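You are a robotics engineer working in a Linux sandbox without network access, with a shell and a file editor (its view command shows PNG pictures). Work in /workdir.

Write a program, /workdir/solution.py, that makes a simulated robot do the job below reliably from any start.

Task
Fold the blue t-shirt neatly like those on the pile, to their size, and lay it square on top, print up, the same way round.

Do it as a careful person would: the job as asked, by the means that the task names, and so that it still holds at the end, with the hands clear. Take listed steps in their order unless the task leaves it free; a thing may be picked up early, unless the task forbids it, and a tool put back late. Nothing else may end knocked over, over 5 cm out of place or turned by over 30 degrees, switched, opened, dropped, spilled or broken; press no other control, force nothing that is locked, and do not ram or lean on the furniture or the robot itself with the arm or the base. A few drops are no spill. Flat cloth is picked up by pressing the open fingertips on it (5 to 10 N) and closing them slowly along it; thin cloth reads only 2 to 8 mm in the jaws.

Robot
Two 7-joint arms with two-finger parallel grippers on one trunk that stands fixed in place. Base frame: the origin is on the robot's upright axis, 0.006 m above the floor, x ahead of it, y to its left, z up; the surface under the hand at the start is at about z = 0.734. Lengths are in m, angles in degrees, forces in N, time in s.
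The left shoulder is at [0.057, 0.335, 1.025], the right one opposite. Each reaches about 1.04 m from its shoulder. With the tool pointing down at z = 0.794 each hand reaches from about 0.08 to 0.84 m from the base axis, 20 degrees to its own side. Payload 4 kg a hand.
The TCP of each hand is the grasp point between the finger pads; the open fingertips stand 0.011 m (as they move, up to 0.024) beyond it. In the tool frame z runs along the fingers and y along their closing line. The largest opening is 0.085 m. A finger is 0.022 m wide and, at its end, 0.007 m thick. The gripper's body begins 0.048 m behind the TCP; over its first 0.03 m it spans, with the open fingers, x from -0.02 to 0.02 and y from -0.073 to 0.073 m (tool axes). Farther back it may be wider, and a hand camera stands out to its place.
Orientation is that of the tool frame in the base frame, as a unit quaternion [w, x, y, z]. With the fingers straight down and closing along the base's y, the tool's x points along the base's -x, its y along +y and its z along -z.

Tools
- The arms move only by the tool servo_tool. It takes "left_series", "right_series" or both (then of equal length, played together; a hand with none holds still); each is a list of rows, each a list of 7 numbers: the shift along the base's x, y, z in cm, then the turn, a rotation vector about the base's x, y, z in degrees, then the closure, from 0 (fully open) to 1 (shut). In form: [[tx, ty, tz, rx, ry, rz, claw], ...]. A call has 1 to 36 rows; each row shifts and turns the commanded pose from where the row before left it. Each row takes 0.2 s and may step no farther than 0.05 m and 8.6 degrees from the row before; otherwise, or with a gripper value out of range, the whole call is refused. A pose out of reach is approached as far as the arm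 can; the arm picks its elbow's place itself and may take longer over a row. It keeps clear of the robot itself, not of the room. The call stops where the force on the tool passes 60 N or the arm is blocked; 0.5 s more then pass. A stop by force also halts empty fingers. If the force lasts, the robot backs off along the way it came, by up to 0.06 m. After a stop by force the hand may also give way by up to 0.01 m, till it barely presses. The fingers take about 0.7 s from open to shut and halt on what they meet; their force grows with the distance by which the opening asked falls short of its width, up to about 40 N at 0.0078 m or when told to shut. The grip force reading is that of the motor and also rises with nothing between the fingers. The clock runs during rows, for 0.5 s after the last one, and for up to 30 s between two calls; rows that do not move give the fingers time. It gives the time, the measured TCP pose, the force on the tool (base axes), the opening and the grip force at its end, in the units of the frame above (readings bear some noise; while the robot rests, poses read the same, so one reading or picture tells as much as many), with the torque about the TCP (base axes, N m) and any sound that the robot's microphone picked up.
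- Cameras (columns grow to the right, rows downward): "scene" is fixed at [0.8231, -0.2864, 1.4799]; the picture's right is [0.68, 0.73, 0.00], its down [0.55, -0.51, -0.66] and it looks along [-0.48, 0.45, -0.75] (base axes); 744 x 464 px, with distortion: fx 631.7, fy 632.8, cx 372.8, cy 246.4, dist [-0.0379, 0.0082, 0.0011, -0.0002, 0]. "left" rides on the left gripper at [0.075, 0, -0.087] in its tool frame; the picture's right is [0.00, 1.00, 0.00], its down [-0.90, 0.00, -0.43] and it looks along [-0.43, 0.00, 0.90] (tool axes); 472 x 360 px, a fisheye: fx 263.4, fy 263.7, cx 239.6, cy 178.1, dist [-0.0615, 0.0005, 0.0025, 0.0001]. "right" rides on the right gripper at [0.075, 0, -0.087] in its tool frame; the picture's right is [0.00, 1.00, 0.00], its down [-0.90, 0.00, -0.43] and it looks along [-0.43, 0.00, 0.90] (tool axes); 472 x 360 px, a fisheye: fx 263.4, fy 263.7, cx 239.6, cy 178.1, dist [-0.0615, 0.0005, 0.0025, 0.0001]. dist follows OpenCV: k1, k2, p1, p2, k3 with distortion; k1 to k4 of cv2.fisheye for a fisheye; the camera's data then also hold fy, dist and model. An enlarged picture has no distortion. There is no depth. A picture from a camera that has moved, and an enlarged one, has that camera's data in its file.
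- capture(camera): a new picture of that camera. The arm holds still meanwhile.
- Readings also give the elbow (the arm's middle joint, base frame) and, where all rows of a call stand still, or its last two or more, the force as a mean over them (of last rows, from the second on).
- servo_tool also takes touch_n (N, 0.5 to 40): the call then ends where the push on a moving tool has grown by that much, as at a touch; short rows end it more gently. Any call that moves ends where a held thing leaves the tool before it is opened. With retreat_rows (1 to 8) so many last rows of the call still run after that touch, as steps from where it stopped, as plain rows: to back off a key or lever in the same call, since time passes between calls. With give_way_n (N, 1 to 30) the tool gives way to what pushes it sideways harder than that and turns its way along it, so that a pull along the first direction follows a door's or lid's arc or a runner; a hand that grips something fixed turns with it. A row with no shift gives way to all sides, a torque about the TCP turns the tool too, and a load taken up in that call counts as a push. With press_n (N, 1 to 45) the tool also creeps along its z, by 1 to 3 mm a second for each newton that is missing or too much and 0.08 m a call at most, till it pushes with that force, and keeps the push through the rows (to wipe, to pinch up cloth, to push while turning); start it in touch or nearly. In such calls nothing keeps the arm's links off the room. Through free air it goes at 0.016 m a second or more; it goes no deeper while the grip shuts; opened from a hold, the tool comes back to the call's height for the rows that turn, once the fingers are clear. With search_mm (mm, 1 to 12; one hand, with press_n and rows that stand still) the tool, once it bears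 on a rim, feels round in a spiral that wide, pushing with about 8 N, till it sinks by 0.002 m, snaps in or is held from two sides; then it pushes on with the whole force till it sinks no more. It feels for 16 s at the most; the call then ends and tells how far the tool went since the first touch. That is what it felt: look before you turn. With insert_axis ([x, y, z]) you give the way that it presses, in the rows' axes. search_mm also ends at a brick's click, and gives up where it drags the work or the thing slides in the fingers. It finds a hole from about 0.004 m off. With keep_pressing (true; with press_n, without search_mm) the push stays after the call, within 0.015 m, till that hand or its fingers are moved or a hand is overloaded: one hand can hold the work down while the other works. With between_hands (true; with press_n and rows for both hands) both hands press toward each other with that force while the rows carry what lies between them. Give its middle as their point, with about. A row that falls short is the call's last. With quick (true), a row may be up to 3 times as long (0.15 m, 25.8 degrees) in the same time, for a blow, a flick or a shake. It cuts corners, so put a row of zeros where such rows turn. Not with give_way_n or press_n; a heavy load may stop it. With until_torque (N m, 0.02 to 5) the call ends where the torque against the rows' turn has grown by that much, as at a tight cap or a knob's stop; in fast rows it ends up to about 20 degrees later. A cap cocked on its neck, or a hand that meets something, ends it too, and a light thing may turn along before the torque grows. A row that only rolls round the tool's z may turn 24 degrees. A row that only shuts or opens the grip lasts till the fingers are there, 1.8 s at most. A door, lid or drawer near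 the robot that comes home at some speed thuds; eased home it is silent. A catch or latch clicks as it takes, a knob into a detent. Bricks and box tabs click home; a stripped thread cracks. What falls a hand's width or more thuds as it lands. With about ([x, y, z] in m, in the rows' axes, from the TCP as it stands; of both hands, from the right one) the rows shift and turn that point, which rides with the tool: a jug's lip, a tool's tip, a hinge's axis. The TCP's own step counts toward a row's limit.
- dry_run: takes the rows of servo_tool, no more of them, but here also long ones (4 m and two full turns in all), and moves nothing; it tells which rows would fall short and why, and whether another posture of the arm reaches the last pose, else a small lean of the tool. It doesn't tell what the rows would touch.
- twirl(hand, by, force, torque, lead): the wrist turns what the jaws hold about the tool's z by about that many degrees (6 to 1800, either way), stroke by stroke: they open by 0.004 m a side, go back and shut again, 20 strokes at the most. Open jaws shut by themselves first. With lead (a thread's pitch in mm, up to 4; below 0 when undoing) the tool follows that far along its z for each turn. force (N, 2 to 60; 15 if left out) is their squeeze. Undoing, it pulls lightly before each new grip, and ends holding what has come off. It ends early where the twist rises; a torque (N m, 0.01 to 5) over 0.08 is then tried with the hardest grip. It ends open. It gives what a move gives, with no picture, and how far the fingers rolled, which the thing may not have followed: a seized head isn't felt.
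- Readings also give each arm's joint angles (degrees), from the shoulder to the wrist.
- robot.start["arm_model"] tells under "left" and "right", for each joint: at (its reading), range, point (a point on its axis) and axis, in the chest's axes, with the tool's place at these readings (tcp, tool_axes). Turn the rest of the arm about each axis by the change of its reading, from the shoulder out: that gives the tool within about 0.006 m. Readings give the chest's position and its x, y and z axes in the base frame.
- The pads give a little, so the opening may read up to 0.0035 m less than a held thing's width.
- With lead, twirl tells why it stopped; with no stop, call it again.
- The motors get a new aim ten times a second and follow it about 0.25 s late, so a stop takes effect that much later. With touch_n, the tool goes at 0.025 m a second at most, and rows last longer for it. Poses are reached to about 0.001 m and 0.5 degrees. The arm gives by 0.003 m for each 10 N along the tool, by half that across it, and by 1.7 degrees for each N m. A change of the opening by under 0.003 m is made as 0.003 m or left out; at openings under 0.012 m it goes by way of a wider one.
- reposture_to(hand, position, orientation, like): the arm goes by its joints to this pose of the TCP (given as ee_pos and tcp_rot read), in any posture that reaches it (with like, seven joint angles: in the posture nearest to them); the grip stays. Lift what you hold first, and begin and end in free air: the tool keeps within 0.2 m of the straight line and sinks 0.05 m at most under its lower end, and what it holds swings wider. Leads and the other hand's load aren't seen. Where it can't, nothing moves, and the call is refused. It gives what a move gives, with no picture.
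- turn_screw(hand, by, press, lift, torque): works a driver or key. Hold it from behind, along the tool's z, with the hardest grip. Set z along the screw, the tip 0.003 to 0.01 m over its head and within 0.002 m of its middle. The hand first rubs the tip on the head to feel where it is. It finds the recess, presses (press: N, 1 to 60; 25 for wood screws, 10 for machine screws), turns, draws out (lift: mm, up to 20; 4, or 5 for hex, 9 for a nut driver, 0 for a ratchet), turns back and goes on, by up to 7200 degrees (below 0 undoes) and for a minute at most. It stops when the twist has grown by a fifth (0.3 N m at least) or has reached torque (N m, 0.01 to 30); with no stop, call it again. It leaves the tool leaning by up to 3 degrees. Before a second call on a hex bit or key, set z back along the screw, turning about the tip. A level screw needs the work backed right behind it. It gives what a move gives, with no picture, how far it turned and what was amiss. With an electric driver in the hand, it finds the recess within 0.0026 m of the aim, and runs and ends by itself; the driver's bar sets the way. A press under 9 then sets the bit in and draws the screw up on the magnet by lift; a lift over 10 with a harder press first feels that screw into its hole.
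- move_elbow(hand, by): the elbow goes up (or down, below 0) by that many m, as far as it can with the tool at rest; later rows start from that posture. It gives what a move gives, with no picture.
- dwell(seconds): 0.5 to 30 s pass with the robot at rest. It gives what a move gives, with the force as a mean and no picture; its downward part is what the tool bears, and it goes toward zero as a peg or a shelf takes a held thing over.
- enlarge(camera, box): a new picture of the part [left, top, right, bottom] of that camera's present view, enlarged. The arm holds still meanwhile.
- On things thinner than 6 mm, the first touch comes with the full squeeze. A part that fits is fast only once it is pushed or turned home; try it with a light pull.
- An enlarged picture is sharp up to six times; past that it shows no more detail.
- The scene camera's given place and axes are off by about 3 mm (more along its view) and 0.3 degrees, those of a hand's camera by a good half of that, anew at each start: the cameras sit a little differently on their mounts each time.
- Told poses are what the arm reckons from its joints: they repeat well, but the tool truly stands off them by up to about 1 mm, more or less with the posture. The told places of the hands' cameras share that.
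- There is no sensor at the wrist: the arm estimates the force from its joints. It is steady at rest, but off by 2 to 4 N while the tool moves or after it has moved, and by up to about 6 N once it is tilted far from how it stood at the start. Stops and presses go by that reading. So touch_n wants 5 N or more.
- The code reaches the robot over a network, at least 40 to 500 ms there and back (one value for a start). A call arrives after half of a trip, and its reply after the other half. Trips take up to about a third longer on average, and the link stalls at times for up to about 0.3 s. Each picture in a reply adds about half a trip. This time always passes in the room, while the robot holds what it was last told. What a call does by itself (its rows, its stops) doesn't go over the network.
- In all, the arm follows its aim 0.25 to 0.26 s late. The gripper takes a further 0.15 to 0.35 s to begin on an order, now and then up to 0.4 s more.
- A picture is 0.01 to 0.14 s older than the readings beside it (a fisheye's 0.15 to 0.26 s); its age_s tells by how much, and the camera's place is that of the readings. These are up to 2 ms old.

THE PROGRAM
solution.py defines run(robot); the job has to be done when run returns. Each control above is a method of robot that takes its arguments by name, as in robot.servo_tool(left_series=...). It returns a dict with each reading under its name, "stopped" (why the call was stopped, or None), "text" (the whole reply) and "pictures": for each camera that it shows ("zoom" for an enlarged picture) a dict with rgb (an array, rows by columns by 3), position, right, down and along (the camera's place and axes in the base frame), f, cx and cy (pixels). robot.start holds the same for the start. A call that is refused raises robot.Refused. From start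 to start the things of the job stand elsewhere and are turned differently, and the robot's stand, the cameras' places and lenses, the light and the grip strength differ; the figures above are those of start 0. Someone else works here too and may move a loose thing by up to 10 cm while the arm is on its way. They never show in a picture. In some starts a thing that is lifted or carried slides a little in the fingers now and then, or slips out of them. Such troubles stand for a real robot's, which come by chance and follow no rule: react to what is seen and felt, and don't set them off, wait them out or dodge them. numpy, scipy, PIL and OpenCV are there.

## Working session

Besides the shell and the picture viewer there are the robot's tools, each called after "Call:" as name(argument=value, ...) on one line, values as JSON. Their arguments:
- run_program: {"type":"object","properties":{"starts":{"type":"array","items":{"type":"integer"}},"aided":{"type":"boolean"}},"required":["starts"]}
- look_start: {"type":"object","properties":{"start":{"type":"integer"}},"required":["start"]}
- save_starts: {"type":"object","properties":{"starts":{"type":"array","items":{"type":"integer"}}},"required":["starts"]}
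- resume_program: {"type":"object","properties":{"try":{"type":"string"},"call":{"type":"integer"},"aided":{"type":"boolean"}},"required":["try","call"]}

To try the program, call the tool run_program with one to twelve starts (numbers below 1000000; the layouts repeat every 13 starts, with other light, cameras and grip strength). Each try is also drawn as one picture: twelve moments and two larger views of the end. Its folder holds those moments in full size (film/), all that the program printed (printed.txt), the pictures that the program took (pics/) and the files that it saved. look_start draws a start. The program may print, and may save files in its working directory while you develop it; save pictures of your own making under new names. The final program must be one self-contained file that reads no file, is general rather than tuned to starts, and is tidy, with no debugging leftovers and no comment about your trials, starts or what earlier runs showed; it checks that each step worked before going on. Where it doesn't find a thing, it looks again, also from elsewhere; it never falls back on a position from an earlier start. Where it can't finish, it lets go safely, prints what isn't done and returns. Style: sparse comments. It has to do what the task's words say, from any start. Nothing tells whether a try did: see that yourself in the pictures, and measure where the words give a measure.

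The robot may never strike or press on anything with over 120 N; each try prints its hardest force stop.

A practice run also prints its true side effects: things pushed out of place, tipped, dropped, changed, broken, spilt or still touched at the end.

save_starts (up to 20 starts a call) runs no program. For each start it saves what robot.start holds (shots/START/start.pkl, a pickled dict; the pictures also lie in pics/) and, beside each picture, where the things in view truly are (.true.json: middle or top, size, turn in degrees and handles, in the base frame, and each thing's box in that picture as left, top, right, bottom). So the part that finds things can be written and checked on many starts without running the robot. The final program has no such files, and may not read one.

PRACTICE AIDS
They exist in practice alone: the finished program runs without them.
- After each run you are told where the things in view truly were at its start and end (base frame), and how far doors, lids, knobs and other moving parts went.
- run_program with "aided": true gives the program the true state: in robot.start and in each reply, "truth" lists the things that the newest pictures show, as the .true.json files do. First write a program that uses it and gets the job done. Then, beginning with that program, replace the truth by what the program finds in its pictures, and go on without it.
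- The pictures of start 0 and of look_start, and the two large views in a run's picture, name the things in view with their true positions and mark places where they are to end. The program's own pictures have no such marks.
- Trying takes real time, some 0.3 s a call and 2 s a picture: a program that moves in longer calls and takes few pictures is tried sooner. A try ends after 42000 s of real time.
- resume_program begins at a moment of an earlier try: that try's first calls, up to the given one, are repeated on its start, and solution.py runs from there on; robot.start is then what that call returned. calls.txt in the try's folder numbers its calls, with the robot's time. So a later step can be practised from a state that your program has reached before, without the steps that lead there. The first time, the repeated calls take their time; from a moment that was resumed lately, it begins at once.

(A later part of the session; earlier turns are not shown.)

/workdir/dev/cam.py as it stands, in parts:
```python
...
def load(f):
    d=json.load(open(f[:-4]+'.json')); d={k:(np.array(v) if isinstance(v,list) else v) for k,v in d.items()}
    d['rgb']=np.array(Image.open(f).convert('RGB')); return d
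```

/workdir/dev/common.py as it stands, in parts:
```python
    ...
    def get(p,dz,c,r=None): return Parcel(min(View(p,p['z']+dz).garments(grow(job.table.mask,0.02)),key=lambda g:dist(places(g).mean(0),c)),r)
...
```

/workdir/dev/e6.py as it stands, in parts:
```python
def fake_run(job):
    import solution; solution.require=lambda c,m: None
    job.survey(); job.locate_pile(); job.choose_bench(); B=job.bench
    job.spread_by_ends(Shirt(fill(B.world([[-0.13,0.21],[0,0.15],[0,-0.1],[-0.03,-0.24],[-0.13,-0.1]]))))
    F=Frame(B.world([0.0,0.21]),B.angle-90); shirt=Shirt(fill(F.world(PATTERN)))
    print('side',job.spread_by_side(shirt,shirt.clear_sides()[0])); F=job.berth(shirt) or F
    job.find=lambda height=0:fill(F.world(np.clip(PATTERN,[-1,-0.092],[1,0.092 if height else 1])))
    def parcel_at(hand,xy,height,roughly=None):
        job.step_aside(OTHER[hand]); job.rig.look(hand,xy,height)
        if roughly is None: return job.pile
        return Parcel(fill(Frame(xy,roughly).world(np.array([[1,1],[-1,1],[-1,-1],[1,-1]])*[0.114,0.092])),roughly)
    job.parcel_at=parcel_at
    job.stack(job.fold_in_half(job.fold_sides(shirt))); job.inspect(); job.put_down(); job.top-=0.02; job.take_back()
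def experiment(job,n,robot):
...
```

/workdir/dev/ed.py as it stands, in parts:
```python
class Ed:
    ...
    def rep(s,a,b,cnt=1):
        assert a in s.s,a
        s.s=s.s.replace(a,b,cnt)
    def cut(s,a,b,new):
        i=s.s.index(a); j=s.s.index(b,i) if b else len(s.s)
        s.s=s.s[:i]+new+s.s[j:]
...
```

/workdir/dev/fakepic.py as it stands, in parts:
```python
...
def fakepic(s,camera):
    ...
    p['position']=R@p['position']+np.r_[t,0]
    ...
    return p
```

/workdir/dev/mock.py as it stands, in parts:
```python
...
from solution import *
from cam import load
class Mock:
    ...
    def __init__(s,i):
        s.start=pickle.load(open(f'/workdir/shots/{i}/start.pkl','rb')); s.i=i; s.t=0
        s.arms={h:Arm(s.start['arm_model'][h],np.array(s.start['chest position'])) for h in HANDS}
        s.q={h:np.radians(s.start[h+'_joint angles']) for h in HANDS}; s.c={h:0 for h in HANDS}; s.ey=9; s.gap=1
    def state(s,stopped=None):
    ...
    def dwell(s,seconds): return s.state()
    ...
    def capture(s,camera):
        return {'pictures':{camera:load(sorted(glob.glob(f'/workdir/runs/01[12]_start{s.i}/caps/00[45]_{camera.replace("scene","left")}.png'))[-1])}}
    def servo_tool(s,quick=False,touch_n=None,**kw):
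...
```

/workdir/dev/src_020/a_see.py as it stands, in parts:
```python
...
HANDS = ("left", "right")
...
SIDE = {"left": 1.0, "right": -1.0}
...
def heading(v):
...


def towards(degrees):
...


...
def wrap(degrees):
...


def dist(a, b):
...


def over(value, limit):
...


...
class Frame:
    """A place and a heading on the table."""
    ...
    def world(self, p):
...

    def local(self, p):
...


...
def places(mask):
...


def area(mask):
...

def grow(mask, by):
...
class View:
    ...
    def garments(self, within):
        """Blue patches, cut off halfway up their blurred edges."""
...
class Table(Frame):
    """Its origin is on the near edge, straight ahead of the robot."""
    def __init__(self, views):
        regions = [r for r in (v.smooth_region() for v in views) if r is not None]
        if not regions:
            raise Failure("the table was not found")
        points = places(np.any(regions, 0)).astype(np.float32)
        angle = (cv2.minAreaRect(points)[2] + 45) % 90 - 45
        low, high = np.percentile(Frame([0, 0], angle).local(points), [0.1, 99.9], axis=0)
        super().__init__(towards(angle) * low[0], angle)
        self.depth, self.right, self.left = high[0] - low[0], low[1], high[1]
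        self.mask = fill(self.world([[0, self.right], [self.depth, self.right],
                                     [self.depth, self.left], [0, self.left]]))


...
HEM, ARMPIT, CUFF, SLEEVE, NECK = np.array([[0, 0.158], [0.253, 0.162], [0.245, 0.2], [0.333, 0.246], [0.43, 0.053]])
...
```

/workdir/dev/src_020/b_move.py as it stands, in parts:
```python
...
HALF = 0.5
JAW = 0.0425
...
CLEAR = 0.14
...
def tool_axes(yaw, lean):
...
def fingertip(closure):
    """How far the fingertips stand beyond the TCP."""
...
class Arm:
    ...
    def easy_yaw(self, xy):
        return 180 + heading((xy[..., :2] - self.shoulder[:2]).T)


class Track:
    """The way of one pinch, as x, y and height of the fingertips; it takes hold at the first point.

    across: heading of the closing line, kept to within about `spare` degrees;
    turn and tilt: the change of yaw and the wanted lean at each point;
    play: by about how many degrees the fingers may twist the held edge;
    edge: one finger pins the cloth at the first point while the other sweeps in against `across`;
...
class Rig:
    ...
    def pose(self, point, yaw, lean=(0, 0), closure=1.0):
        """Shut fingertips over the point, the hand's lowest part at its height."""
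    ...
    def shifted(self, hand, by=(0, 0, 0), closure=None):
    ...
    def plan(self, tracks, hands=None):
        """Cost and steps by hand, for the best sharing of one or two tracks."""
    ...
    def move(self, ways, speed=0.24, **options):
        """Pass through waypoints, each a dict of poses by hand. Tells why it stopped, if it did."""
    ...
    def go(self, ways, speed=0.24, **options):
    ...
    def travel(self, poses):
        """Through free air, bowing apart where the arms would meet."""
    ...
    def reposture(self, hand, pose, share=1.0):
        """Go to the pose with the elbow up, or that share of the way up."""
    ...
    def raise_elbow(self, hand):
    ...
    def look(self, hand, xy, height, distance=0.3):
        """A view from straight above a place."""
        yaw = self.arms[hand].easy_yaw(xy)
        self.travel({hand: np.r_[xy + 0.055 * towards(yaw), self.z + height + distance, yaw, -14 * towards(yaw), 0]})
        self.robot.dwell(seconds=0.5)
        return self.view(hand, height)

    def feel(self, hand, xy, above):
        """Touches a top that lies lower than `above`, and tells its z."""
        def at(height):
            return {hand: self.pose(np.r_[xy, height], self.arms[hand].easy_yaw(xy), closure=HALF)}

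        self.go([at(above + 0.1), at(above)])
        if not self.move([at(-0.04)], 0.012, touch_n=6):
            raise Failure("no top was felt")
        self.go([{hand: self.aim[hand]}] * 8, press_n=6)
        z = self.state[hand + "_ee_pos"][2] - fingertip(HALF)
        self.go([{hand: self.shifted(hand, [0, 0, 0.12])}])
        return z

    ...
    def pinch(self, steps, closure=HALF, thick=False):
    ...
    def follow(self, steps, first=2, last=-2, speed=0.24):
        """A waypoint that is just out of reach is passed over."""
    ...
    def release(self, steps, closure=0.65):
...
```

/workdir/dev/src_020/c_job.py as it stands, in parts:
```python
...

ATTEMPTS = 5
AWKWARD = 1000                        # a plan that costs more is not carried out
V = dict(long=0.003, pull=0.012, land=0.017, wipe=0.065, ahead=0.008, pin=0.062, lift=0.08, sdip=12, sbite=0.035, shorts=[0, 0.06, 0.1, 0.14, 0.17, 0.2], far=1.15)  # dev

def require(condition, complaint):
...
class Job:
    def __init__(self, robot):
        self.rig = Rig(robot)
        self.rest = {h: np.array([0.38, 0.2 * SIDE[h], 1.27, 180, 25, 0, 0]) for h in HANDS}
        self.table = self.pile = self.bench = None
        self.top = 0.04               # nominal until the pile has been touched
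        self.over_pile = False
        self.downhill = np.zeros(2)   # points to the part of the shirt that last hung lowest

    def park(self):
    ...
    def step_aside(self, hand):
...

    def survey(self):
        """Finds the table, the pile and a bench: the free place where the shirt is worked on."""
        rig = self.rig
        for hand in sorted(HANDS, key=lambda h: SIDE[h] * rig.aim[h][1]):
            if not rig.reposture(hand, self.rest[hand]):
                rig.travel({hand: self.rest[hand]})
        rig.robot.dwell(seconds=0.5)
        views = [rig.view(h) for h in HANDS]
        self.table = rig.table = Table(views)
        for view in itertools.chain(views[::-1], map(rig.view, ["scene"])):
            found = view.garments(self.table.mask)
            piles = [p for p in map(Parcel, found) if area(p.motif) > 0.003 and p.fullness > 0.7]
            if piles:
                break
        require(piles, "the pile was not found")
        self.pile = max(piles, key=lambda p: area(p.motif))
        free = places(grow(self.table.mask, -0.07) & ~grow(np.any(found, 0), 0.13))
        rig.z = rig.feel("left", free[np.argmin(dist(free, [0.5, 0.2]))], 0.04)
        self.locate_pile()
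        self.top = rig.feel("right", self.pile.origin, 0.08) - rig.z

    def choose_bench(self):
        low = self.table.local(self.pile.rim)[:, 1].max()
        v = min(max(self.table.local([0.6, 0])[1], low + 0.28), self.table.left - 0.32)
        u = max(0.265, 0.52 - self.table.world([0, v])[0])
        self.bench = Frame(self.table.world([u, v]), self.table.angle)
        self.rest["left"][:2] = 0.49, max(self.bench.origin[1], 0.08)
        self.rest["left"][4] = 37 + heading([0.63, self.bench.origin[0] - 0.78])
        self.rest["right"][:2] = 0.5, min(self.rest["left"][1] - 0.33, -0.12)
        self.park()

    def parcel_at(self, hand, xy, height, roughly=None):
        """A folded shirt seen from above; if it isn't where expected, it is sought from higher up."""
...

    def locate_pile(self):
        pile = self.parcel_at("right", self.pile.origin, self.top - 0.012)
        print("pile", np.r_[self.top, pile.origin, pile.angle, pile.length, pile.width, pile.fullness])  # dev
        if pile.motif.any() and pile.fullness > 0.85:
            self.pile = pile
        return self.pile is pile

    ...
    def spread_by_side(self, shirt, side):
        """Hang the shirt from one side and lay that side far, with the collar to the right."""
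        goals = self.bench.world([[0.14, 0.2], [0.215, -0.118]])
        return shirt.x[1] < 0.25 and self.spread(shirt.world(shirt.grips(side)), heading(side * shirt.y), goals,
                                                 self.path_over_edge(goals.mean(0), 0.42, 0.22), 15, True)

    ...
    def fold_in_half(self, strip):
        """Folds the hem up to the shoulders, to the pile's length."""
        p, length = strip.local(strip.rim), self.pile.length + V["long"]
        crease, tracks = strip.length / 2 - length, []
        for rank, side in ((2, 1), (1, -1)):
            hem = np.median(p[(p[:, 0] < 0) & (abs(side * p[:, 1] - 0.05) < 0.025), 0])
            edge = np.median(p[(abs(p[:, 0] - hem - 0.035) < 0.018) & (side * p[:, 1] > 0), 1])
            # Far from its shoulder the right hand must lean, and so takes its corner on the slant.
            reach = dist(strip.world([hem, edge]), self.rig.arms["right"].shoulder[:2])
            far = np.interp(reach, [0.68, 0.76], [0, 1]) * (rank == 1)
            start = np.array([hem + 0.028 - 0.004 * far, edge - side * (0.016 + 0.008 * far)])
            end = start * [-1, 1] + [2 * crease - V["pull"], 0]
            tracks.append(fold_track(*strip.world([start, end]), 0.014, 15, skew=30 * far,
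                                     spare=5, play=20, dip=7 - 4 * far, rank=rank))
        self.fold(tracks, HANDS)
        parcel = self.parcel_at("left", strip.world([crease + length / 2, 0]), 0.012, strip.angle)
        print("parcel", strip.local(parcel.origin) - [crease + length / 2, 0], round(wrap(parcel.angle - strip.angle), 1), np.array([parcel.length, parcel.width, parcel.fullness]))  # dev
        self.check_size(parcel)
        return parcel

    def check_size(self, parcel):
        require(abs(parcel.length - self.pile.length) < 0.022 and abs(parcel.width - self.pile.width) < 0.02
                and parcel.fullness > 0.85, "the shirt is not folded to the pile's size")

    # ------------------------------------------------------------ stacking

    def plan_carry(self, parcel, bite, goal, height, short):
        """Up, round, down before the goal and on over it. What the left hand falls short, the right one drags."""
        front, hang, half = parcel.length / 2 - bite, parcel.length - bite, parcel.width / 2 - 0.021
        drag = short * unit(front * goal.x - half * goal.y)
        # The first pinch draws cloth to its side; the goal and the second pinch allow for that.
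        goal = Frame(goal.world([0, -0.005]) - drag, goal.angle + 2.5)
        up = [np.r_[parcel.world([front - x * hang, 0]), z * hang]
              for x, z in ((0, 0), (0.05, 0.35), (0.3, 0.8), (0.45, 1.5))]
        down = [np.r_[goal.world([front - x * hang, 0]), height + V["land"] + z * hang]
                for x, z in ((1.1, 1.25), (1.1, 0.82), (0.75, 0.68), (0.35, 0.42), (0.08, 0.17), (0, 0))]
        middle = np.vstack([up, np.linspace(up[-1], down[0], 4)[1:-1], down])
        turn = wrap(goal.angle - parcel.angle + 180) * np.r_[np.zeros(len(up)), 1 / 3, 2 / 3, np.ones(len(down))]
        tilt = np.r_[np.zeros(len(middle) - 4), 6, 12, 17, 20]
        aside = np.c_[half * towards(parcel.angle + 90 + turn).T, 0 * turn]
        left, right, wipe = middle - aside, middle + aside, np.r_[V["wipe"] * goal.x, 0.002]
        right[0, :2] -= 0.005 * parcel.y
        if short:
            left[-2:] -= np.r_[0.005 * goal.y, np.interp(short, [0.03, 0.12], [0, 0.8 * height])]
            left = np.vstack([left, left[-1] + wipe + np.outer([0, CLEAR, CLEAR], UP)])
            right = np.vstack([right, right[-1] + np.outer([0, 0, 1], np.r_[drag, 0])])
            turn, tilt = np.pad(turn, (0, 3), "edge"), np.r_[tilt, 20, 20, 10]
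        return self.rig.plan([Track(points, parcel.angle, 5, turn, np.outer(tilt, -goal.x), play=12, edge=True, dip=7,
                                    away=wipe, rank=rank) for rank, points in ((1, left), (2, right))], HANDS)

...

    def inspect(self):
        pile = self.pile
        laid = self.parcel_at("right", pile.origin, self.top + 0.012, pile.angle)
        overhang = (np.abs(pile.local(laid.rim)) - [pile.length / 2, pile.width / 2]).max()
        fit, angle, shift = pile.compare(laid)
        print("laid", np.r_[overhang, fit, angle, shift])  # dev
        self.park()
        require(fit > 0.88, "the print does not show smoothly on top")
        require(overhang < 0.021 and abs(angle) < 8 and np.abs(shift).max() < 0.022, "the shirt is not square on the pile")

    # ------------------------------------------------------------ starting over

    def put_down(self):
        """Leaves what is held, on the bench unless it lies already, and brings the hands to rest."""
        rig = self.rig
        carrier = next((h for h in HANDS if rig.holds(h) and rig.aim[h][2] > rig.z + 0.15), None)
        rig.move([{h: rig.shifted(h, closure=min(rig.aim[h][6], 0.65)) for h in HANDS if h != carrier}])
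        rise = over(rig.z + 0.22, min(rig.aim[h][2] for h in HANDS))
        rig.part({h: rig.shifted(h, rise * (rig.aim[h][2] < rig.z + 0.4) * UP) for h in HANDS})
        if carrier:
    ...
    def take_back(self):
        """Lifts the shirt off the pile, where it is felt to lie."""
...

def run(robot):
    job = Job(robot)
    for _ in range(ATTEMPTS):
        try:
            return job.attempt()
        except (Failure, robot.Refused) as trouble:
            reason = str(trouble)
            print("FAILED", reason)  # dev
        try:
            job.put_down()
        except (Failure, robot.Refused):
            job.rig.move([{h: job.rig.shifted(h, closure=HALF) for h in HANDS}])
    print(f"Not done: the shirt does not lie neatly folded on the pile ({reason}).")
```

View /workdir/v/m.png

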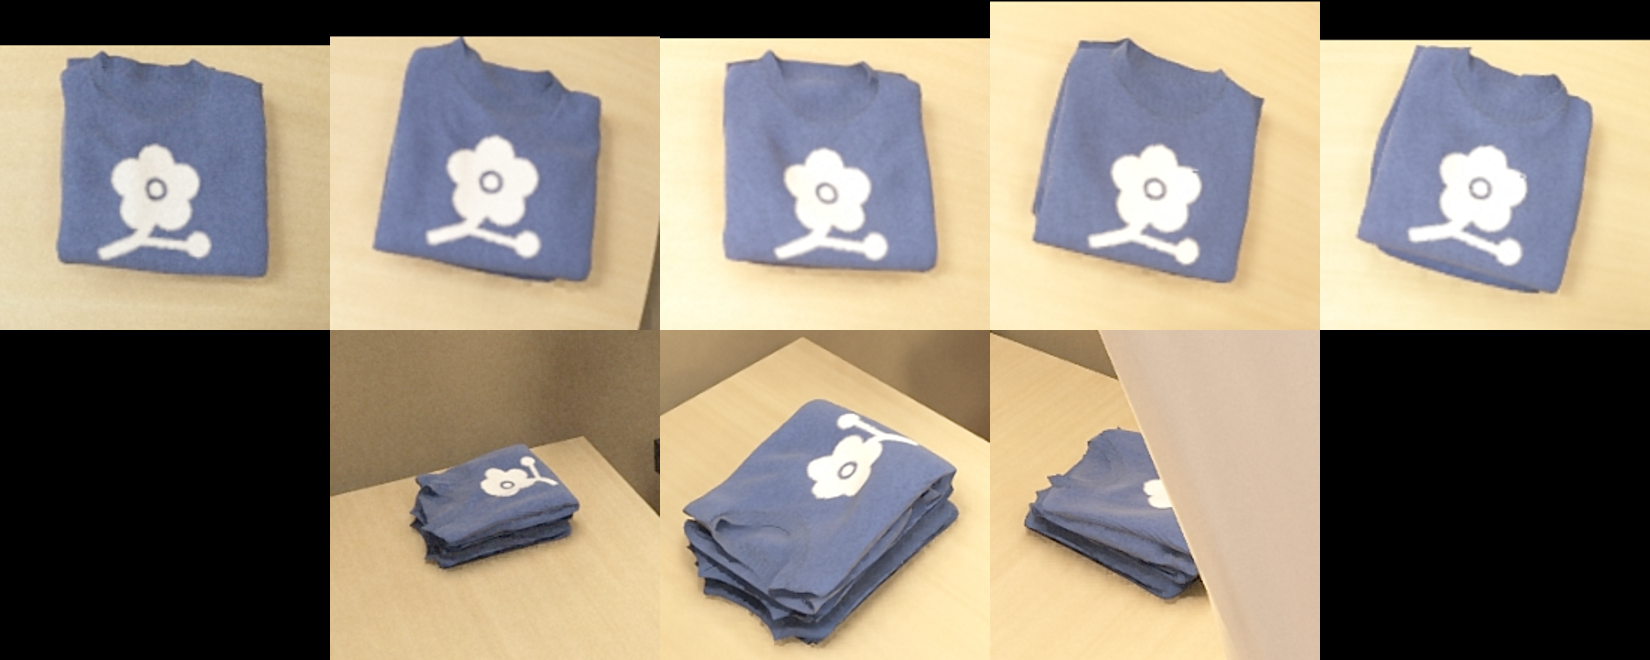

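```bash
cd /workdir && PYTHONPATH=dev python3 - <<'E'
from ed import Ed
with Ed('a_see.py') as e:
    e.rep('''        angle = (cv2.minAreaRect(points)[2] + 45) % 90 - 45
''','''        angles = wrap(cv2.minAreaRect(points)[2] + 90 * np.arange(4))
        angle = max(angles, key=lambda a: (points @ towards(a)).min())
''')
with Ed('b_move.py') as e:
    e.rep('''        return 180 + heading((xy[..., :2] - self.shoulder[:2]).T)
''','''        return 180 + heading((xy[..., :2] - self.shoulder[:2]).T)

    def easy_lean(self, tcp, least=0):
        """The smallest outward lean that reaches a place."""
        yaw = self.easy_yaw(tcp)
        leans = np.outer(np.arange(least, 60), -towards(yaw))
        wrists = tcp - self.hand * tool_axes(yaw, leans)[:, 2]
        return leans[over(dist(wrists, self.shoulder), self.upper + self.fore - 0.025).argmin()]
''')
    e.cut('''        yaw = self.arms[hand].easy_yaw(xy)
        self.travel({hand: np.r_[xy + 0.055''','''        self.robot.dwell(seconds=0.5)
        return self.view(hand, height)''','''        yaw = self.arms[hand].easy_yaw(xy)
        tcp = np.r_[xy + 0.055 * towards(yaw), self.z + height + distance]
        self.travel({hand: np.r_[tcp, yaw, self.arms[hand].easy_lean(tcp, 14), 0]})
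''')
    e.rep('''        def at(height):
            return {hand: self.pose(np.r_[xy, height], self.arms[hand].easy_yaw(xy), closure=HALF)}
''','''        def at(height):
            return {hand: self.pose(np.r_[xy, height], yaw, lean, HALF)}

        yaw, lean = self.arms[hand].easy_yaw(xy), self.arms[hand].easy_lean(np.r_[xy, self.z + above + 0.12])''')
    e.rep('''        z = self.state[hand + "_ee_pos"][2] - fingertip(HALF)
''','''        z = self.z + self.state[hand + "_ee_pos"][2] - at(0)[hand][2]
''')
with Ed('c_job.py') as e:
    e.cut('V = dict(','\n','V = dict(long=0.003, land=0.017, wipe=0.008, rise=0.002)  # dev')
    e.rep('ATTEMPTS = 5\n','')
    e.rep('''        self.over_pile = False
        self.downhill''','''        self.home = None              # where the pile belongs, if it had to be moved
        self.over_pile = False
        self.downhill''')
    e.cut('    def survey(self):','    def choose_bench','''    def overview(self, lean):
        rig = self.rig
        for hand in sorted(HANDS, key=lambda h: SIDE[h] * rig.aim[h][1]):
            self.rest[hand][4] = lean
            if not rig.reposture(hand, self.rest[hand]):
                rig.travel({hand: self.rest[hand]})
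        rig.robot.dwell(seconds=0.5)
        return [rig.view("right"), rig.view("left")]

    def spot_pile(self, views):
        for view in itertools.chain(views, map(self.rig.view, ["scene"])):
            found = view.garments(self.table.mask)
            piles = [p for p in map(Parcel, found) if area(p.motif) > 0.003 and p.fullness > 0.7]
            if piles:
                return max(piles, key=lambda p: area(p.motif))
        return None

    def survey(self):
        """Finds the table and the pile, and feels how high they are."""
        rig, views = self.rig, []
        for lean in (25, 42):
            views = self.overview(lean) + views
            self.table = rig.table = Table(views)
            self.pile = self.spot_pile(views)
            if self.pile and views[0].seen[grow(self.pile.mask, 0.06)].all():
                break
        require(self.pile, "the pile was not found")
        cloth = np.any([patch for view in views for patch in view.garments(self.table.mask)] + [self.pile.mask], 0)
        free = places(grow(self.table.mask, -0.07) & ~grow(cloth, 0.13))
        rig.z = rig.feel("left", free[np.argmin(dist(free, [0.5, 0.2]))], 0.04)
        self.locate_pile()
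        self.top = rig.feel("right", self.pile.origin, 0.08) - rig.z

''')
    e.rep('''    def locate_pile(self):
        pile = self.parcel_at("right", self.pile.origin, self.top - 0.012)''','''    def locate_pile(self, shift=0):
        pile = self.parcel_at("right", self.pile.world([0, shift]), self.top - 0.012)''')
    e.rep('V["pull"]','0.012')
    e.cut('    def plan_carry(','    def inspect(','''    def plan_carry(self, parcel, bite, shift=0):
        """Up, round, down before the pile and on over it, with the pile shifted that far to its left."""
        front, hang, half = parcel.length / 2 - bite, parcel.length - bite, parcel.width / 2 - 0.021
        # The first pinch draws cloth to its side; the goal and the second pinch allow for that.
        goal = Frame(self.pile.world([0.002, shift - 0.005]), self.pile.angle + 2.5)
        up = [np.r_[parcel.world([front - x * hang, 0]), z * hang]
              for x, z in ((0, 0), (0.05, 0.35), (0.3, 0.8), (0.45, 1.5))]
        down = [np.r_[goal.world([front - x * hang, 0]), self.top + V["land"] + z * hang]
                for x, z in ((1.1, 1.25), (1.1, 0.82), (0.75, 0.68), (0.35, 0.42), (0.08, 0.17), (0, 0))]
        middle = np.vstack([up, np.linspace(up[-1], down[0], 4)[1:-1], down])
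        turn = wrap(goal.angle - parcel.angle + 180) * np.r_[np.zeros(len(up)), 1 / 3, 2 / 3, np.ones(len(down))]
        tilt = np.outer(np.r_[np.zeros(len(middle) - 4), 6, 12, 17, 20], -goal.x)
        aside = np.c_[half * towards(parcel.angle + 90 + turn).T, 0 * turn]
        left, right, wipe = middle - aside, middle + aside, np.r_[(bite + V["wipe"]) * goal.x, V["rise"]]
        right[0, :2] -= 0.005 * parcel.y
        return self.rig.plan([Track(points, parcel.angle, 5, turn, tilt, play=12, edge=True, dip=7, away=wipe, rank=rank)
                              for rank, points in ((1, left), (2, right))], HANDS)

    def slide_pile(self, shift):
        """Pushes the pile to its left with open fingers; back to the right, they lean and touch only its foot."""
        rig, pile, way = self.rig, self.pile, np.sign(shift)
        start, end, clear = pile.world(np.outer([-0.045 * way, shift, shift - 0.04 * way] - way * pile.width / 2, [0, 1]))
        farthest, tilt = (start, 0) if way > 0 else (end, -40 * pile.y)
        cost, steps = rig.plan([Track([np.r_[farthest, 0]] * 2, pile.angle, 1, tilt=tilt)], ["right"])
        _, yaw, lean, *_ = steps["right"][1]
        print("slide", round(cost), round(shift, 3), round(yaw - pile.angle), lean)  # dev
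        require(cost < EASY, "the pile is out of reach")
        ways = [{"right": rig.pose(np.r_[xy, height], yaw, lean, 0)}
                for xy, height in ((start, CLEAR), (start, 0.005), (end, 0.005), (clear, 0.01), (clear, CLEAR))]
        self.step_aside("left")
        rig.travel(ways[0])
        rig.raise_elbow("right")
        rig.go(ways[1:2], 0.12)
        rig.go(ways[2:3], 0.06)
        rig.go(ways[3:])

    def fetch_pile(self, parcel, bite):
        """Brings a pile that the left hand cannot reach as near as need be."""
        for shift in np.arange(0, 0.3, 0.04):
            cost = self.plan_carry(parcel, bite, shift)[0]
            print("fetch", round(cost), round(shift, 2))  # dev
            if cost < (EASY if shift else 2 * EASY) or self.table.local(self.pile.world([0, shift + 0.04]))[0] < 0.11:
                break
        if shift:
            self.home = self.home or self.pile
            self.slide_pile(shift)
            require(self.locate_pile(shift), "the pile is not clear")

    def stack(self, parcel):
        """Takes both shoulders with the hem on them and lays the shirt on the pile, turning it over."""
        rig = self.rig
        bite = np.clip(2 * parcel.length - NECK[0] + 0.028, 0.062, 0.078)
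        require(self.locate_pile(), "the pile is not clear")
        self.fetch_pile(parcel, bite)
        self.park()
        cost, steps = self.plan_carry(parcel, bite)
        print("stack", round(cost), round(bite, 3))  # dev
        print(*[f" {h} " + " ".join(f"{y:.0f}({l[0]:.0f},{l[1]:.0f})" for _, y, l, *_ in s) + "\\n" for h, s in steps.items()], end="")  # dev
        require(cost < AWKWARD, "the pile is out of reach")
        rig.pinch(steps, 1 - (bite + 0.006) / (2 * JAW), thick=True)
        self.over_pile = True
        rig.follow(steps, 3, 9, 0.18)
        rig.follow(steps, 9, speed=0.15)
        rig.release(steps, 0.68)
        self.park()

''')
    e.rep('''AWKWARD = 1000                        # a plan that costs more is not carried out''','''EASY, AWKWARD = 80, 1000              # costs of a plan''')
    e.rep('''    # ------------------------------------------------------------ starting over
''','''    def return_pile(self):
        self.slide_pile(self.pile.local(self.home.origin)[1])
        self.pile = self.parcel_at("right", self.home.origin, self.top + 0.012, self.pile.angle)
        print("home", self.home.local(self.pile.origin), round(self.pile.angle - self.home.angle, 1))  # dev
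        self.park()
        require(dist(self.pile.origin, self.home.origin) < 0.03, "it did not slide as pushed")

    # ------------------------------------------------------------ starting over
''')
    e.cut('\n\ndef run(robot):',None,'''
    def persist(self, task, times):
        """Tries a task until it succeeds; otherwise tells what went wrong last."""
        rig = self.rig
        for _ in range(times):
            try:
                return task()
            except (Failure, rig.robot.Refused) as trouble:
                reason = str(trouble)
                print("FAILED", reason)  # dev
            try:
                self.put_down()
            except (Failure, rig.robot.Refused):
                rig.move([{h: rig.shifted(h, closure=HALF) for h in HANDS}])
        return reason


def run(robot):
    job = Job(robot)
    if reason := job.persist(job.attempt, 5):
        print(f"Not done: the shirt does not lie neatly folded on the pile ({reason}).")
    if job.home and (reason := job.persist(job.return_pile, 3)):
        print(f"Not done: the pile is not back in its place ({reason}).")
''')
s=open('dev/mock.py').read()
s=s.replace("""load(sorted(glob.glob(f'/workdir/runs/01[12]_start{s.i}/caps/00[45]_{camera.replace("scene","left")}.png'))[-1])""","fakepic(s.i,camera)").replace("from cam import load","from fakepic import fakepic")
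open('dev/mock.py','w').write(s)
s=open('dev/e6.py').read()
s=s.replace("""        if roughly is None: return job.pile
""","""        if roughly is None:
            import copy; P=copy.copy(job.pile); P.rim=P.rim+xy-P.origin; P.origin=xy; P.fullness=0.9; P.length=0.224; P.width=0.185; return P
""").replace("job.take_back()","job.take_back(); job.home and job.return_pile()")
s=s[:s.index("    k=n%13")]+'''    V.update(PLAN.get(n,{}))
    print(V)
    r=job.persist(job.attempt,1)
    if r: print('FAILED',r,file=robot.out)
    if job.home: print('home',job.persist(job.return_pile,2),file=robot.out)
    job.step_aside('left'); job.rig.look('right',job.pile.origin+[-0.1,0.06],job.top+0.02); job.rig.view('scene')
PLAN={}
'''
open('dev/e6.py','w').write(s)
E
cat > dev/mk.sh <<'E'
#!/bin/bash
cd /workdir; export OMP_NUM_THREADS=1 OPENBLAS_NUM_THREADS=1
python3 dev/mock.py ${A:-0 1 14 2 3 1004 1043 1069 4 5 278} > /tmp/m1.txt 2>&1 & python3 dev/mock.py ${B:-1045 1032 6 7 8 1035 500001 9 10 11 12} > /tmp/m2.txt 2>&1; wait
cat /tmp/m1.txt /tmp/m2.txt | grep "^==\|LIMIT\|CLOSE\|Error\|Failure$1" | cut -c1-170 | awk '/^==/{n=0;print;next} n++<3'
E
cat > dev/mk2.sh <<'E'
#!/bin/bash
/workdir/dev/mk.sh; grep -h "^==\|^trail\|^stack\|^fetch\|^slide\|^spread\|^work" /tmp/m1.txt /tmp/m2.txt | awk '/^==/{print " L" $2; next} /^trail/{printf "%s %s; ",$1,$3; next} {printf "%s %s; ",$1,$2}'
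E
sed -i "s#pickle.load(open(f'/workdir/shots/{i}/start.pkl','rb'))#pickle.load(open(f'/workdir/shots/{i if os.path.exists(f\"/workdir/shots/{i}\") else i%13}/start.pkl','rb'))#" dev/mock.py
./build.sh dev/e6.py && time dev/mk2.sh
```

```text
== 0 [0.63 0.23] 256 wall -0.37 fake_run/survey/locate_pile/parcel_at/step_aside/travel0 -0.53 0.018 7
== 1 [0.52 0.  ] 255 wall -0.4 fake_run/fold_in_half/fold/release/part0 -0.59 0.019 6
== 14 [ 0.67 -0.  ] 257 wall -0.4 fake_run/fold_in_half/fold/release/part0 -0.6 0.019 6
== 2 [0.59 0.01] 259 wall -0.39 fake_run/stack/release/part2 -0.54 0.019 7
== 3 [0.62 0.11] 254 wall -0.37 fake_run/survey/locate_pile/parcel_at/step_aside/travel0 -0.59 0.02 5
== 1004 [0.52 0.02] 254 wall -0.38 fake_run/take_back/trail/follow2 -0.68 0.02 6
  CLOSE fake_run/stack/follow 7 0.011 (6, 8)
== 1043 [0.52 0.12] 251 wall -0.4 fake_run/take_back/trail/follow2 -0.58 0.008 6
  LIMIT fake_run/spread_by_side/spread/release right 4 [ 14. 108. -31. -22.  12.  27. 100.] [ 1.06 -0.16  0.8 ]
  LIMIT fake_run/return_pile/slide_pile/travel right 11 [  52.   60.   10.   51.   23.   86. -118.] [0.63 0.02 0.89]
  LIMIT fake_run/return_pile/slide_pile right 5 [  44.  101.   15.  -25.   23.  119. -105.] [0.63 0.02 0.77]
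== 1069 [0.87 0.03] 302 wall -0.45 fake_run/spread_by_side/spread/park/travel6 -0.67 0.02 11
== 4 [0.58 0.13] 255 wall -0.43 fake_run/take_back/trail/follow2 -0.54 0.016 6
== 5 [0.58 0.  ] 259 wall -0.4 fake_run/take_back/trail/follow1 -0.62 0.019 6
== 278 [ 0.73 -0.01] 256 wall -0.43 fake_run/take_back/trail/follow2 -0.58 0.019 6
  LIMIT fake_run/stack/fetch_pile/slide_pile/travel right 5 [ 21.  89.  38.  -8.  10.  71. -68.] [ 0.95 -0.18  0.89]
  LIMIT fake_run/stack/fetch_pile/slide_pile right 3 [ 23.  93.   1.   0.  51.  61. -76.] [ 0.95 -0.18  0.81]
  LIMIT fake_run/stack/fetch_pile/slide_pile right 0 [ 24. 107.  -2. -23.  50.  68. -67.] [ 0.93 -0.19  0.76]
== 1045 [0.71 0.27] 268 wall -0.37 fake_run/survey/locate_pile/parcel_at/step_aside/travel0 -0.37 -0.05 8
== 1032 [0.58 0.  ] 260 wall -0.5 fake_run/stack/release/part2 -0.81 0.017 6
== 6 [0.61 0.01] 257 wall -0.38 fake_run/stack/release/part2 -0.67 0.019 6
== 7 [0.72 0.13] 257 wall -0.43 fake_run/take_back/trail/follow3 -0.59 0.018 6
== 8 [0.66 0.05] 259 wall -0.37 fake_run/survey/locate_pile/parcel_at/step_aside/travel0 -0.64 0.019 7
== 1035 [0.66 0.05] 257 wall -0.37 fake_run/survey/locate_pile/parcel_at/step_aside/travel0 -0.64 0.018 7
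== 500001 [0.52 0.16] 254 wall -0.38 fake_run/take_back/pinch/travel11 -0.54 0.02 6
== 9 [0.6  0.17] 255 wall -0.37 fake_run/survey/locate_pile/parcel_at/step_aside/travel0 -0.5 0.017 7
== 10 [0.63 0.  ] 298 wall -0.55 fake_run/stack/fetch_pile/slide_pile5 -0.89 0.02 7
== 11 [ 0.61 -0.  ] 258 wall -0.39 fake_run/stack/release/part2 -0.68 0.019 5
== 12 [0.62 0.08] 258 wall -0.37 fake_run/survey/locate_pile/parcel_at/step_aside/travel0 -0.63 0.018 7
spread 24; spread 83; work 4; work 10; work 70; fetch 16; stack 16; trail 36;  L0
spread 47; spread 170; work 2; work 2; work 6; fetch 25; stack 25; trail 16;  L1
spread 23; spread 67; work 2; work 4; work 7; fetch 54; stack 54; trail 19;  L14
spread 22; spread 91; work 1; work 2; work 7; fetch 26; stack 26; trail 17;  L2
spread 17; spread 62; work 2; work 3; work 28; fetch 20; stack 20; trail 26;  L3
spread 33; spread 134; work 2; work 3; work 8; fetch 23; stack 23; trail 18;  L1004
spread 21; spread 105; work 2; work 4; work 45; fetch 13; stack 13; trail 24;  L1043
spread 61; spread 517; work 13; work 39; work 221; fetch 260; fetch 185; fetch 151; fetch 132; fetch 118; fetch 109; fetch 105; fetch 101; slide 12; stack 101; trail 56; slide 1;  L1069
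spread 17; spread 75; work 2; work 3; work 39; fetch 23; stack 23; trail 24;  L4
spread 24; spread 100; work 1; work 3; work 6; fetch 34; stack 34; trail 22;  L5
spread 27; spread 60; work 3; work 8; work 21; fetch 39; stack 39; trail 24;  L278
spread 116; spread 1653; work 14; work 52; work 10; fetch 460; fetch 523; fetch 509; fetch 505; fetch 429; fetch 518; fetch 410; slide 122; stack 410; trail 32; slide 4;  L1045
spread 24; spread 101; work 1; work 2; work 8; fetch 140; stack 140; trail 16;  L1032
spread 22; spread 87; work 2; work 2; work 8; fetch 29; stack 29; trail 17;  L6
spread 26; spread 63; work 5; work 12; work 69; fetch 25; stack 25; trail 35;  L7
spread 22; spread 68; work 2; work 4; work 10; fetch 46; stack 46; trail 22;  L8
spread 22; spread 68; work 2; work 4; work 8; fetch 54; stack 54; trail 22;  L1035
spread 27; spread 123; work 3; work 6; work 53; fetch 14; stack 14; trail 23;  L500001
spread 28; spread 103; work 3; work 8; work 26; fetch 24; stack 24; trail 25;  L9
spread 23; spread 86; work 2; work 2; work 9; fetch 2500; fetch 1010; fetch 386; fetch 215; fetch 151; fetch 104; fetch 73; slide 2; stack 73; trail 16; slide 0;  L10
spread 21; spread 82; work 1; work 3; work 10; fetch 68; stack 68; trail 17;  L11
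spread 25; spread 87; work 2; work 4; work 5; fetch 40; stack 40; trail 20;  L12
real	1m13.139s
user	2m23.360s
sys	0m0.819s
```

```bash
cd /workdir && for d in runs/017_start3{03,11,17} runs/020_start3{52,53,57,60,63}; do echo $d $(grep '^pile' $d/log.txt | tail -1) $(grep -A2 '^stack' $d/log.txt | tail -2 | awk '{print $1,$(NF-3),$(NF-2),$(NF-1),$NF}'); done; for s in 1032 10 11; do grep -B30 "^== $s " /tmp/m2.txt | grep -A2 '^stack'| tail -2;  grep -B12 "^== $s " /tmp/m2.txt | grep '^slide'; done
```

```text
runs/017_start303 pile [ 0.036 0.579 -0.264 -26.344 0.225 0.184] left 60(16,-8) 60(18,-9) 60(28,-15) 60(32,-17) right 66(-17,11) 66(-18,11) 66(-15,9) 65(-12,8)
runs/017_start311 pile [ 0.037 0.688 -0.301 -3.71 0.224 0.183] left 82(31,-11) 82(34,-11) 80(44,-16) 79(48,-16) right 87(-7,1) 87(-4,1) 87(6,-0) 87(11,-0)
runs/017_start317 pile [ 0.037 0.418 -0.421 2.838 0.226 0.184] left 89(13,-10) 89(16,-9) 88(22,-12) 87(27,-14) right 94(-22,-1) 94(-23,-1) 94(-22,-1) 94(-22,-1)
runs/020_start352 pile [ 0.038 0.644 -0.39 -1.501 0.226 0.183 0.918] left 83(38,-16) 83(40,-16) 79(49,-22) 78(52,-22) right 91(-9,-0) 91(-6,-0) 91(2,-1) 91(9,-1)
runs/020_start353 pile [ 0.037 0.519 -0.365 -6.742 0.225 0.184 0.917] left 83(19,-10) 83(21,-9) 81(29,-13) 80(34,-15) right 86(-18,2) 86(-18,2) 87(-16,1) 87(-12,1)
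runs/020_start357 pile [ 0.037 0.518 -0.377 3.086 0.225 0.182 0.917] left 92(20,-9) 92(21,-9) 91(28,-11) 89(33,-13) right 96(-16,-1) 96(-17,-1) 96(-15,-1) 96(-11,-1)
runs/020_start360 pile [ 0.036 0.614 -0.199 6.595 0.226 0.184 0.919] left 98(6,-4) 97(8,-4) 97(16,-5) 96(22,-5) right 100(-13,-1) 100(-11,-0) 100(-3,0) 100(3,1)
runs/020_start363 pile [ 0.036 0.687 -0.299 -4.203 0.225 0.183 0.918] left 85(36,-8) 85(39,-7) 83(50,-12) 82(52,-13) right 89(-5,0) 89(-3,0) 89(8,-0) 89(14,-0)
 left 166(4,5) 166(4,6) 164(14,2) 166(9,-1) 167(8,-4) 167(7,-7) 141(2,-12) 116(1,-21) 86(7,-46) 86(7,-42) 82(15,-41) 78(25,-40) 76(29,-40) 75(31,-41) 71(34,-45) 67(42,-45)
  right 175(0,4) 175(0,5) 175(0,7) 175(-3,6) 175(-4,5) 175(-5,4) 149(-4,2) 122(-8,3) 96(-1,2) 96(3,1) 96(-1,0) 96(-8,-0) 96(-14,-1) 96(-17,-1) 96(-17,-1) 96(-16,-2)
 left 178(2,6) 178(2,7) 179(14,-2) 179(9,-6) 179(7,-9) 179(6,-13) 158(1,-17) 138(-2,-23) 121(4,-40) 119(6,-35) 118(7,-33) 117(8,-30) 116(10,-28) 116(13,-26) 114(18,-24) 113(23,-26)
  right 183(-0,4) 183(-1,5) 183(-1,7) 183(-4,7) 184(-4,7) 184(-4,7) 162(-2,5) 142(-0,2) 121(0,1) 121(0,1) 121(-4,-2) 121(-9,-5) 121(-13,-7) 121(-14,-8) 121(-12,-7) 121(-7,-7)
slide 0 -0.24 90 [ 18.38  -35.527]
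 left 169(3,5) 169(3,7) 169(14,-0) 169(9,-3) 169(8,-5) 170(7,-8) 148(5,-10) 128(6,-14) 104(18,-28) 103(22,-23) 103(22,-21) 103(23,-20) 102(24,-19) 102(26,-18) 100(31,-18) 98(36,-20)
  right 175(0,4) 175(0,5) 175(0,7) 175(-3,5) 175(-4,4) 175(-5,3) 154(-4,2) 133(-2,0) 112(-1,0) 112(0,0) 112(-5,-1) 112(-9,-3) 112(-12,-5) 112(-12,-5) 112(-8,-4) 112(-1,-3)
```

```bash
cd /workdir && PYTHONPATH=dev python3 - <<'E'
from ed import Ed
with Ed('c_job.py') as e:
    e.cut('        for shift in np.arange(0, 0.3, 0.04):','        if shift:\n','''        shifts = [0] + [s for s in np.arange(0.08, 0.3, 0.04) if self.table.local(self.pile.world([0, s]))[0] > 0.11]
        shift = min(shifts, key=lambda s: self.plan_carry(parcel, bite, s)[0] + 700 * s + EASY * (s > 0))
        shift = V.get("shift", shift)  # dev
''')
    e.rep('''        self.bench = Frame(self.table.world([u, v]), self.table.angle)
''','''        self.bench = Frame(self.table.world([u, v]), self.table.angle)
        require(dist(self.bench.world(SPREAD[1]), self.rig.arms["right"].shoulder[:2]) < 1, "the table is out of reach")
''')
    e.rep('''        u = max(0.265, 0.52 - self.table.world([0, v])[0])
''','''        edge = self.table.world([0, v])[0]
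        u = max(np.clip(0.265, 0.52 - edge, 0.78 - edge), 0.24)
''')
    e.rep('''self.bench.world([[0.14, 0.2], [0.215, -0.118]])''','self.bench.world(SPREAD)')
    e.rep('''# costs of a plan
''','''# costs of a plan
SPREAD = np.array([[0.14, 0.2], [0.215, -0.118]])   # where hem corner and sleeve of the far side go on the bench
''')
    e.cut('        self.check_size(parcel)\n        return parcel','    # ------------------------------------------------------------ stacking','''        require(-0.005 < parcel.length - self.pile.length < 0.03 and abs(parcel.width - self.pile.width) < 0.02
                and parcel.fullness > 0.85, "the shirt is not folded to the pile's size")
        return parcel

''')
s=open('dev/e6.py').read()
s=s.replace("PLAN={}","""A=dict(land=0.013); B=dict(long=0.009); C=dict(land=0.014,long=0.009)
PLAN={452:A,465:B,478:C,1032:A,1071:dict(C,shift=0.12),1004:A,1043:B,1069:{},500001:C,454:A,444:B}""")
open('dev/e6.py','w').write(s)
E
./build.sh dev/e6.py && A="1069 10 1032" B="11 12 1045" dev/mk2.sh
```

```text
  LIMIT fake_run/spread_by_side/spread/release right 5 [12. 98. -7. -1.  7. 17. 81.] [ 1.05 -0.12  0.8 ]
  LIMIT fake_run/spread_by_side/spread/release/part right 0 [ 13. 103. -17. -18.   6.  27.  93.] [ 1.05 -0.13  0.83]
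  LIMIT fake_run/spread_by_side/spread/park/travel right 0 [ 15. 107. -19. -47.   2.  53.  92.] [ 1.   -0.16  0.93]
== 1069 [0.84 0.03] 260 wall -0.39 fake_run/take_back/trail/park/travel8 -0.67 0.02 9
== 10 [0.63 0.  ] 298 wall -0.55 fake_run/stack/fetch_pile/slide_pile5 -0.89 0.02 8
== 1032 [0.58 0.  ] 260 wall -0.5 fake_run/stack/release/part2 -0.81 0.017 8
== 11 [ 0.61 -0.  ] 258 wall -0.39 fake_run/stack/release/part2 -0.68 0.019 8
== 12 [0.62 0.08] 258 wall -0.37 fake_run/survey/locate_pile/parcel_at/step_aside/travel0 -0.63 0.018 10
  CLOSE fake_run/stack/pinch 1 0.009 (6, 5)
  CLOSE fake_run/stack/pinch/seize/close_on 0 -0.009 (6, 5)
  CLOSE fake_run/stack/pinch/seize/close_on 2 0.01 (6, 3)
== 1045 [0.71 0.27] 229 wall -0.37 fake_run/survey/locate_pile/parcel_at/step_aside/travel0 -0.37 -0.052 7
spread 50; spread 280; work 13; work 39; work 221; stack 260; trail 48;  L1069
spread 23; spread 86; work 2; work 2; work 9; slide 2; stack 73; trail 16; slide 0;  L10
spread 24; spread 101; work 1; work 2; work 8; stack 140; trail 16;  L1032
spread 21; spread 82; work 1; work 3; work 10; stack 68; trail 17;  L11
spread 25; spread 87; work 2; work 4; work 5; stack 40; trail 20;  L12
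spread 116; spread 1653; work 14; work 52; work 10; stack 460; trail 35;  L1045
```

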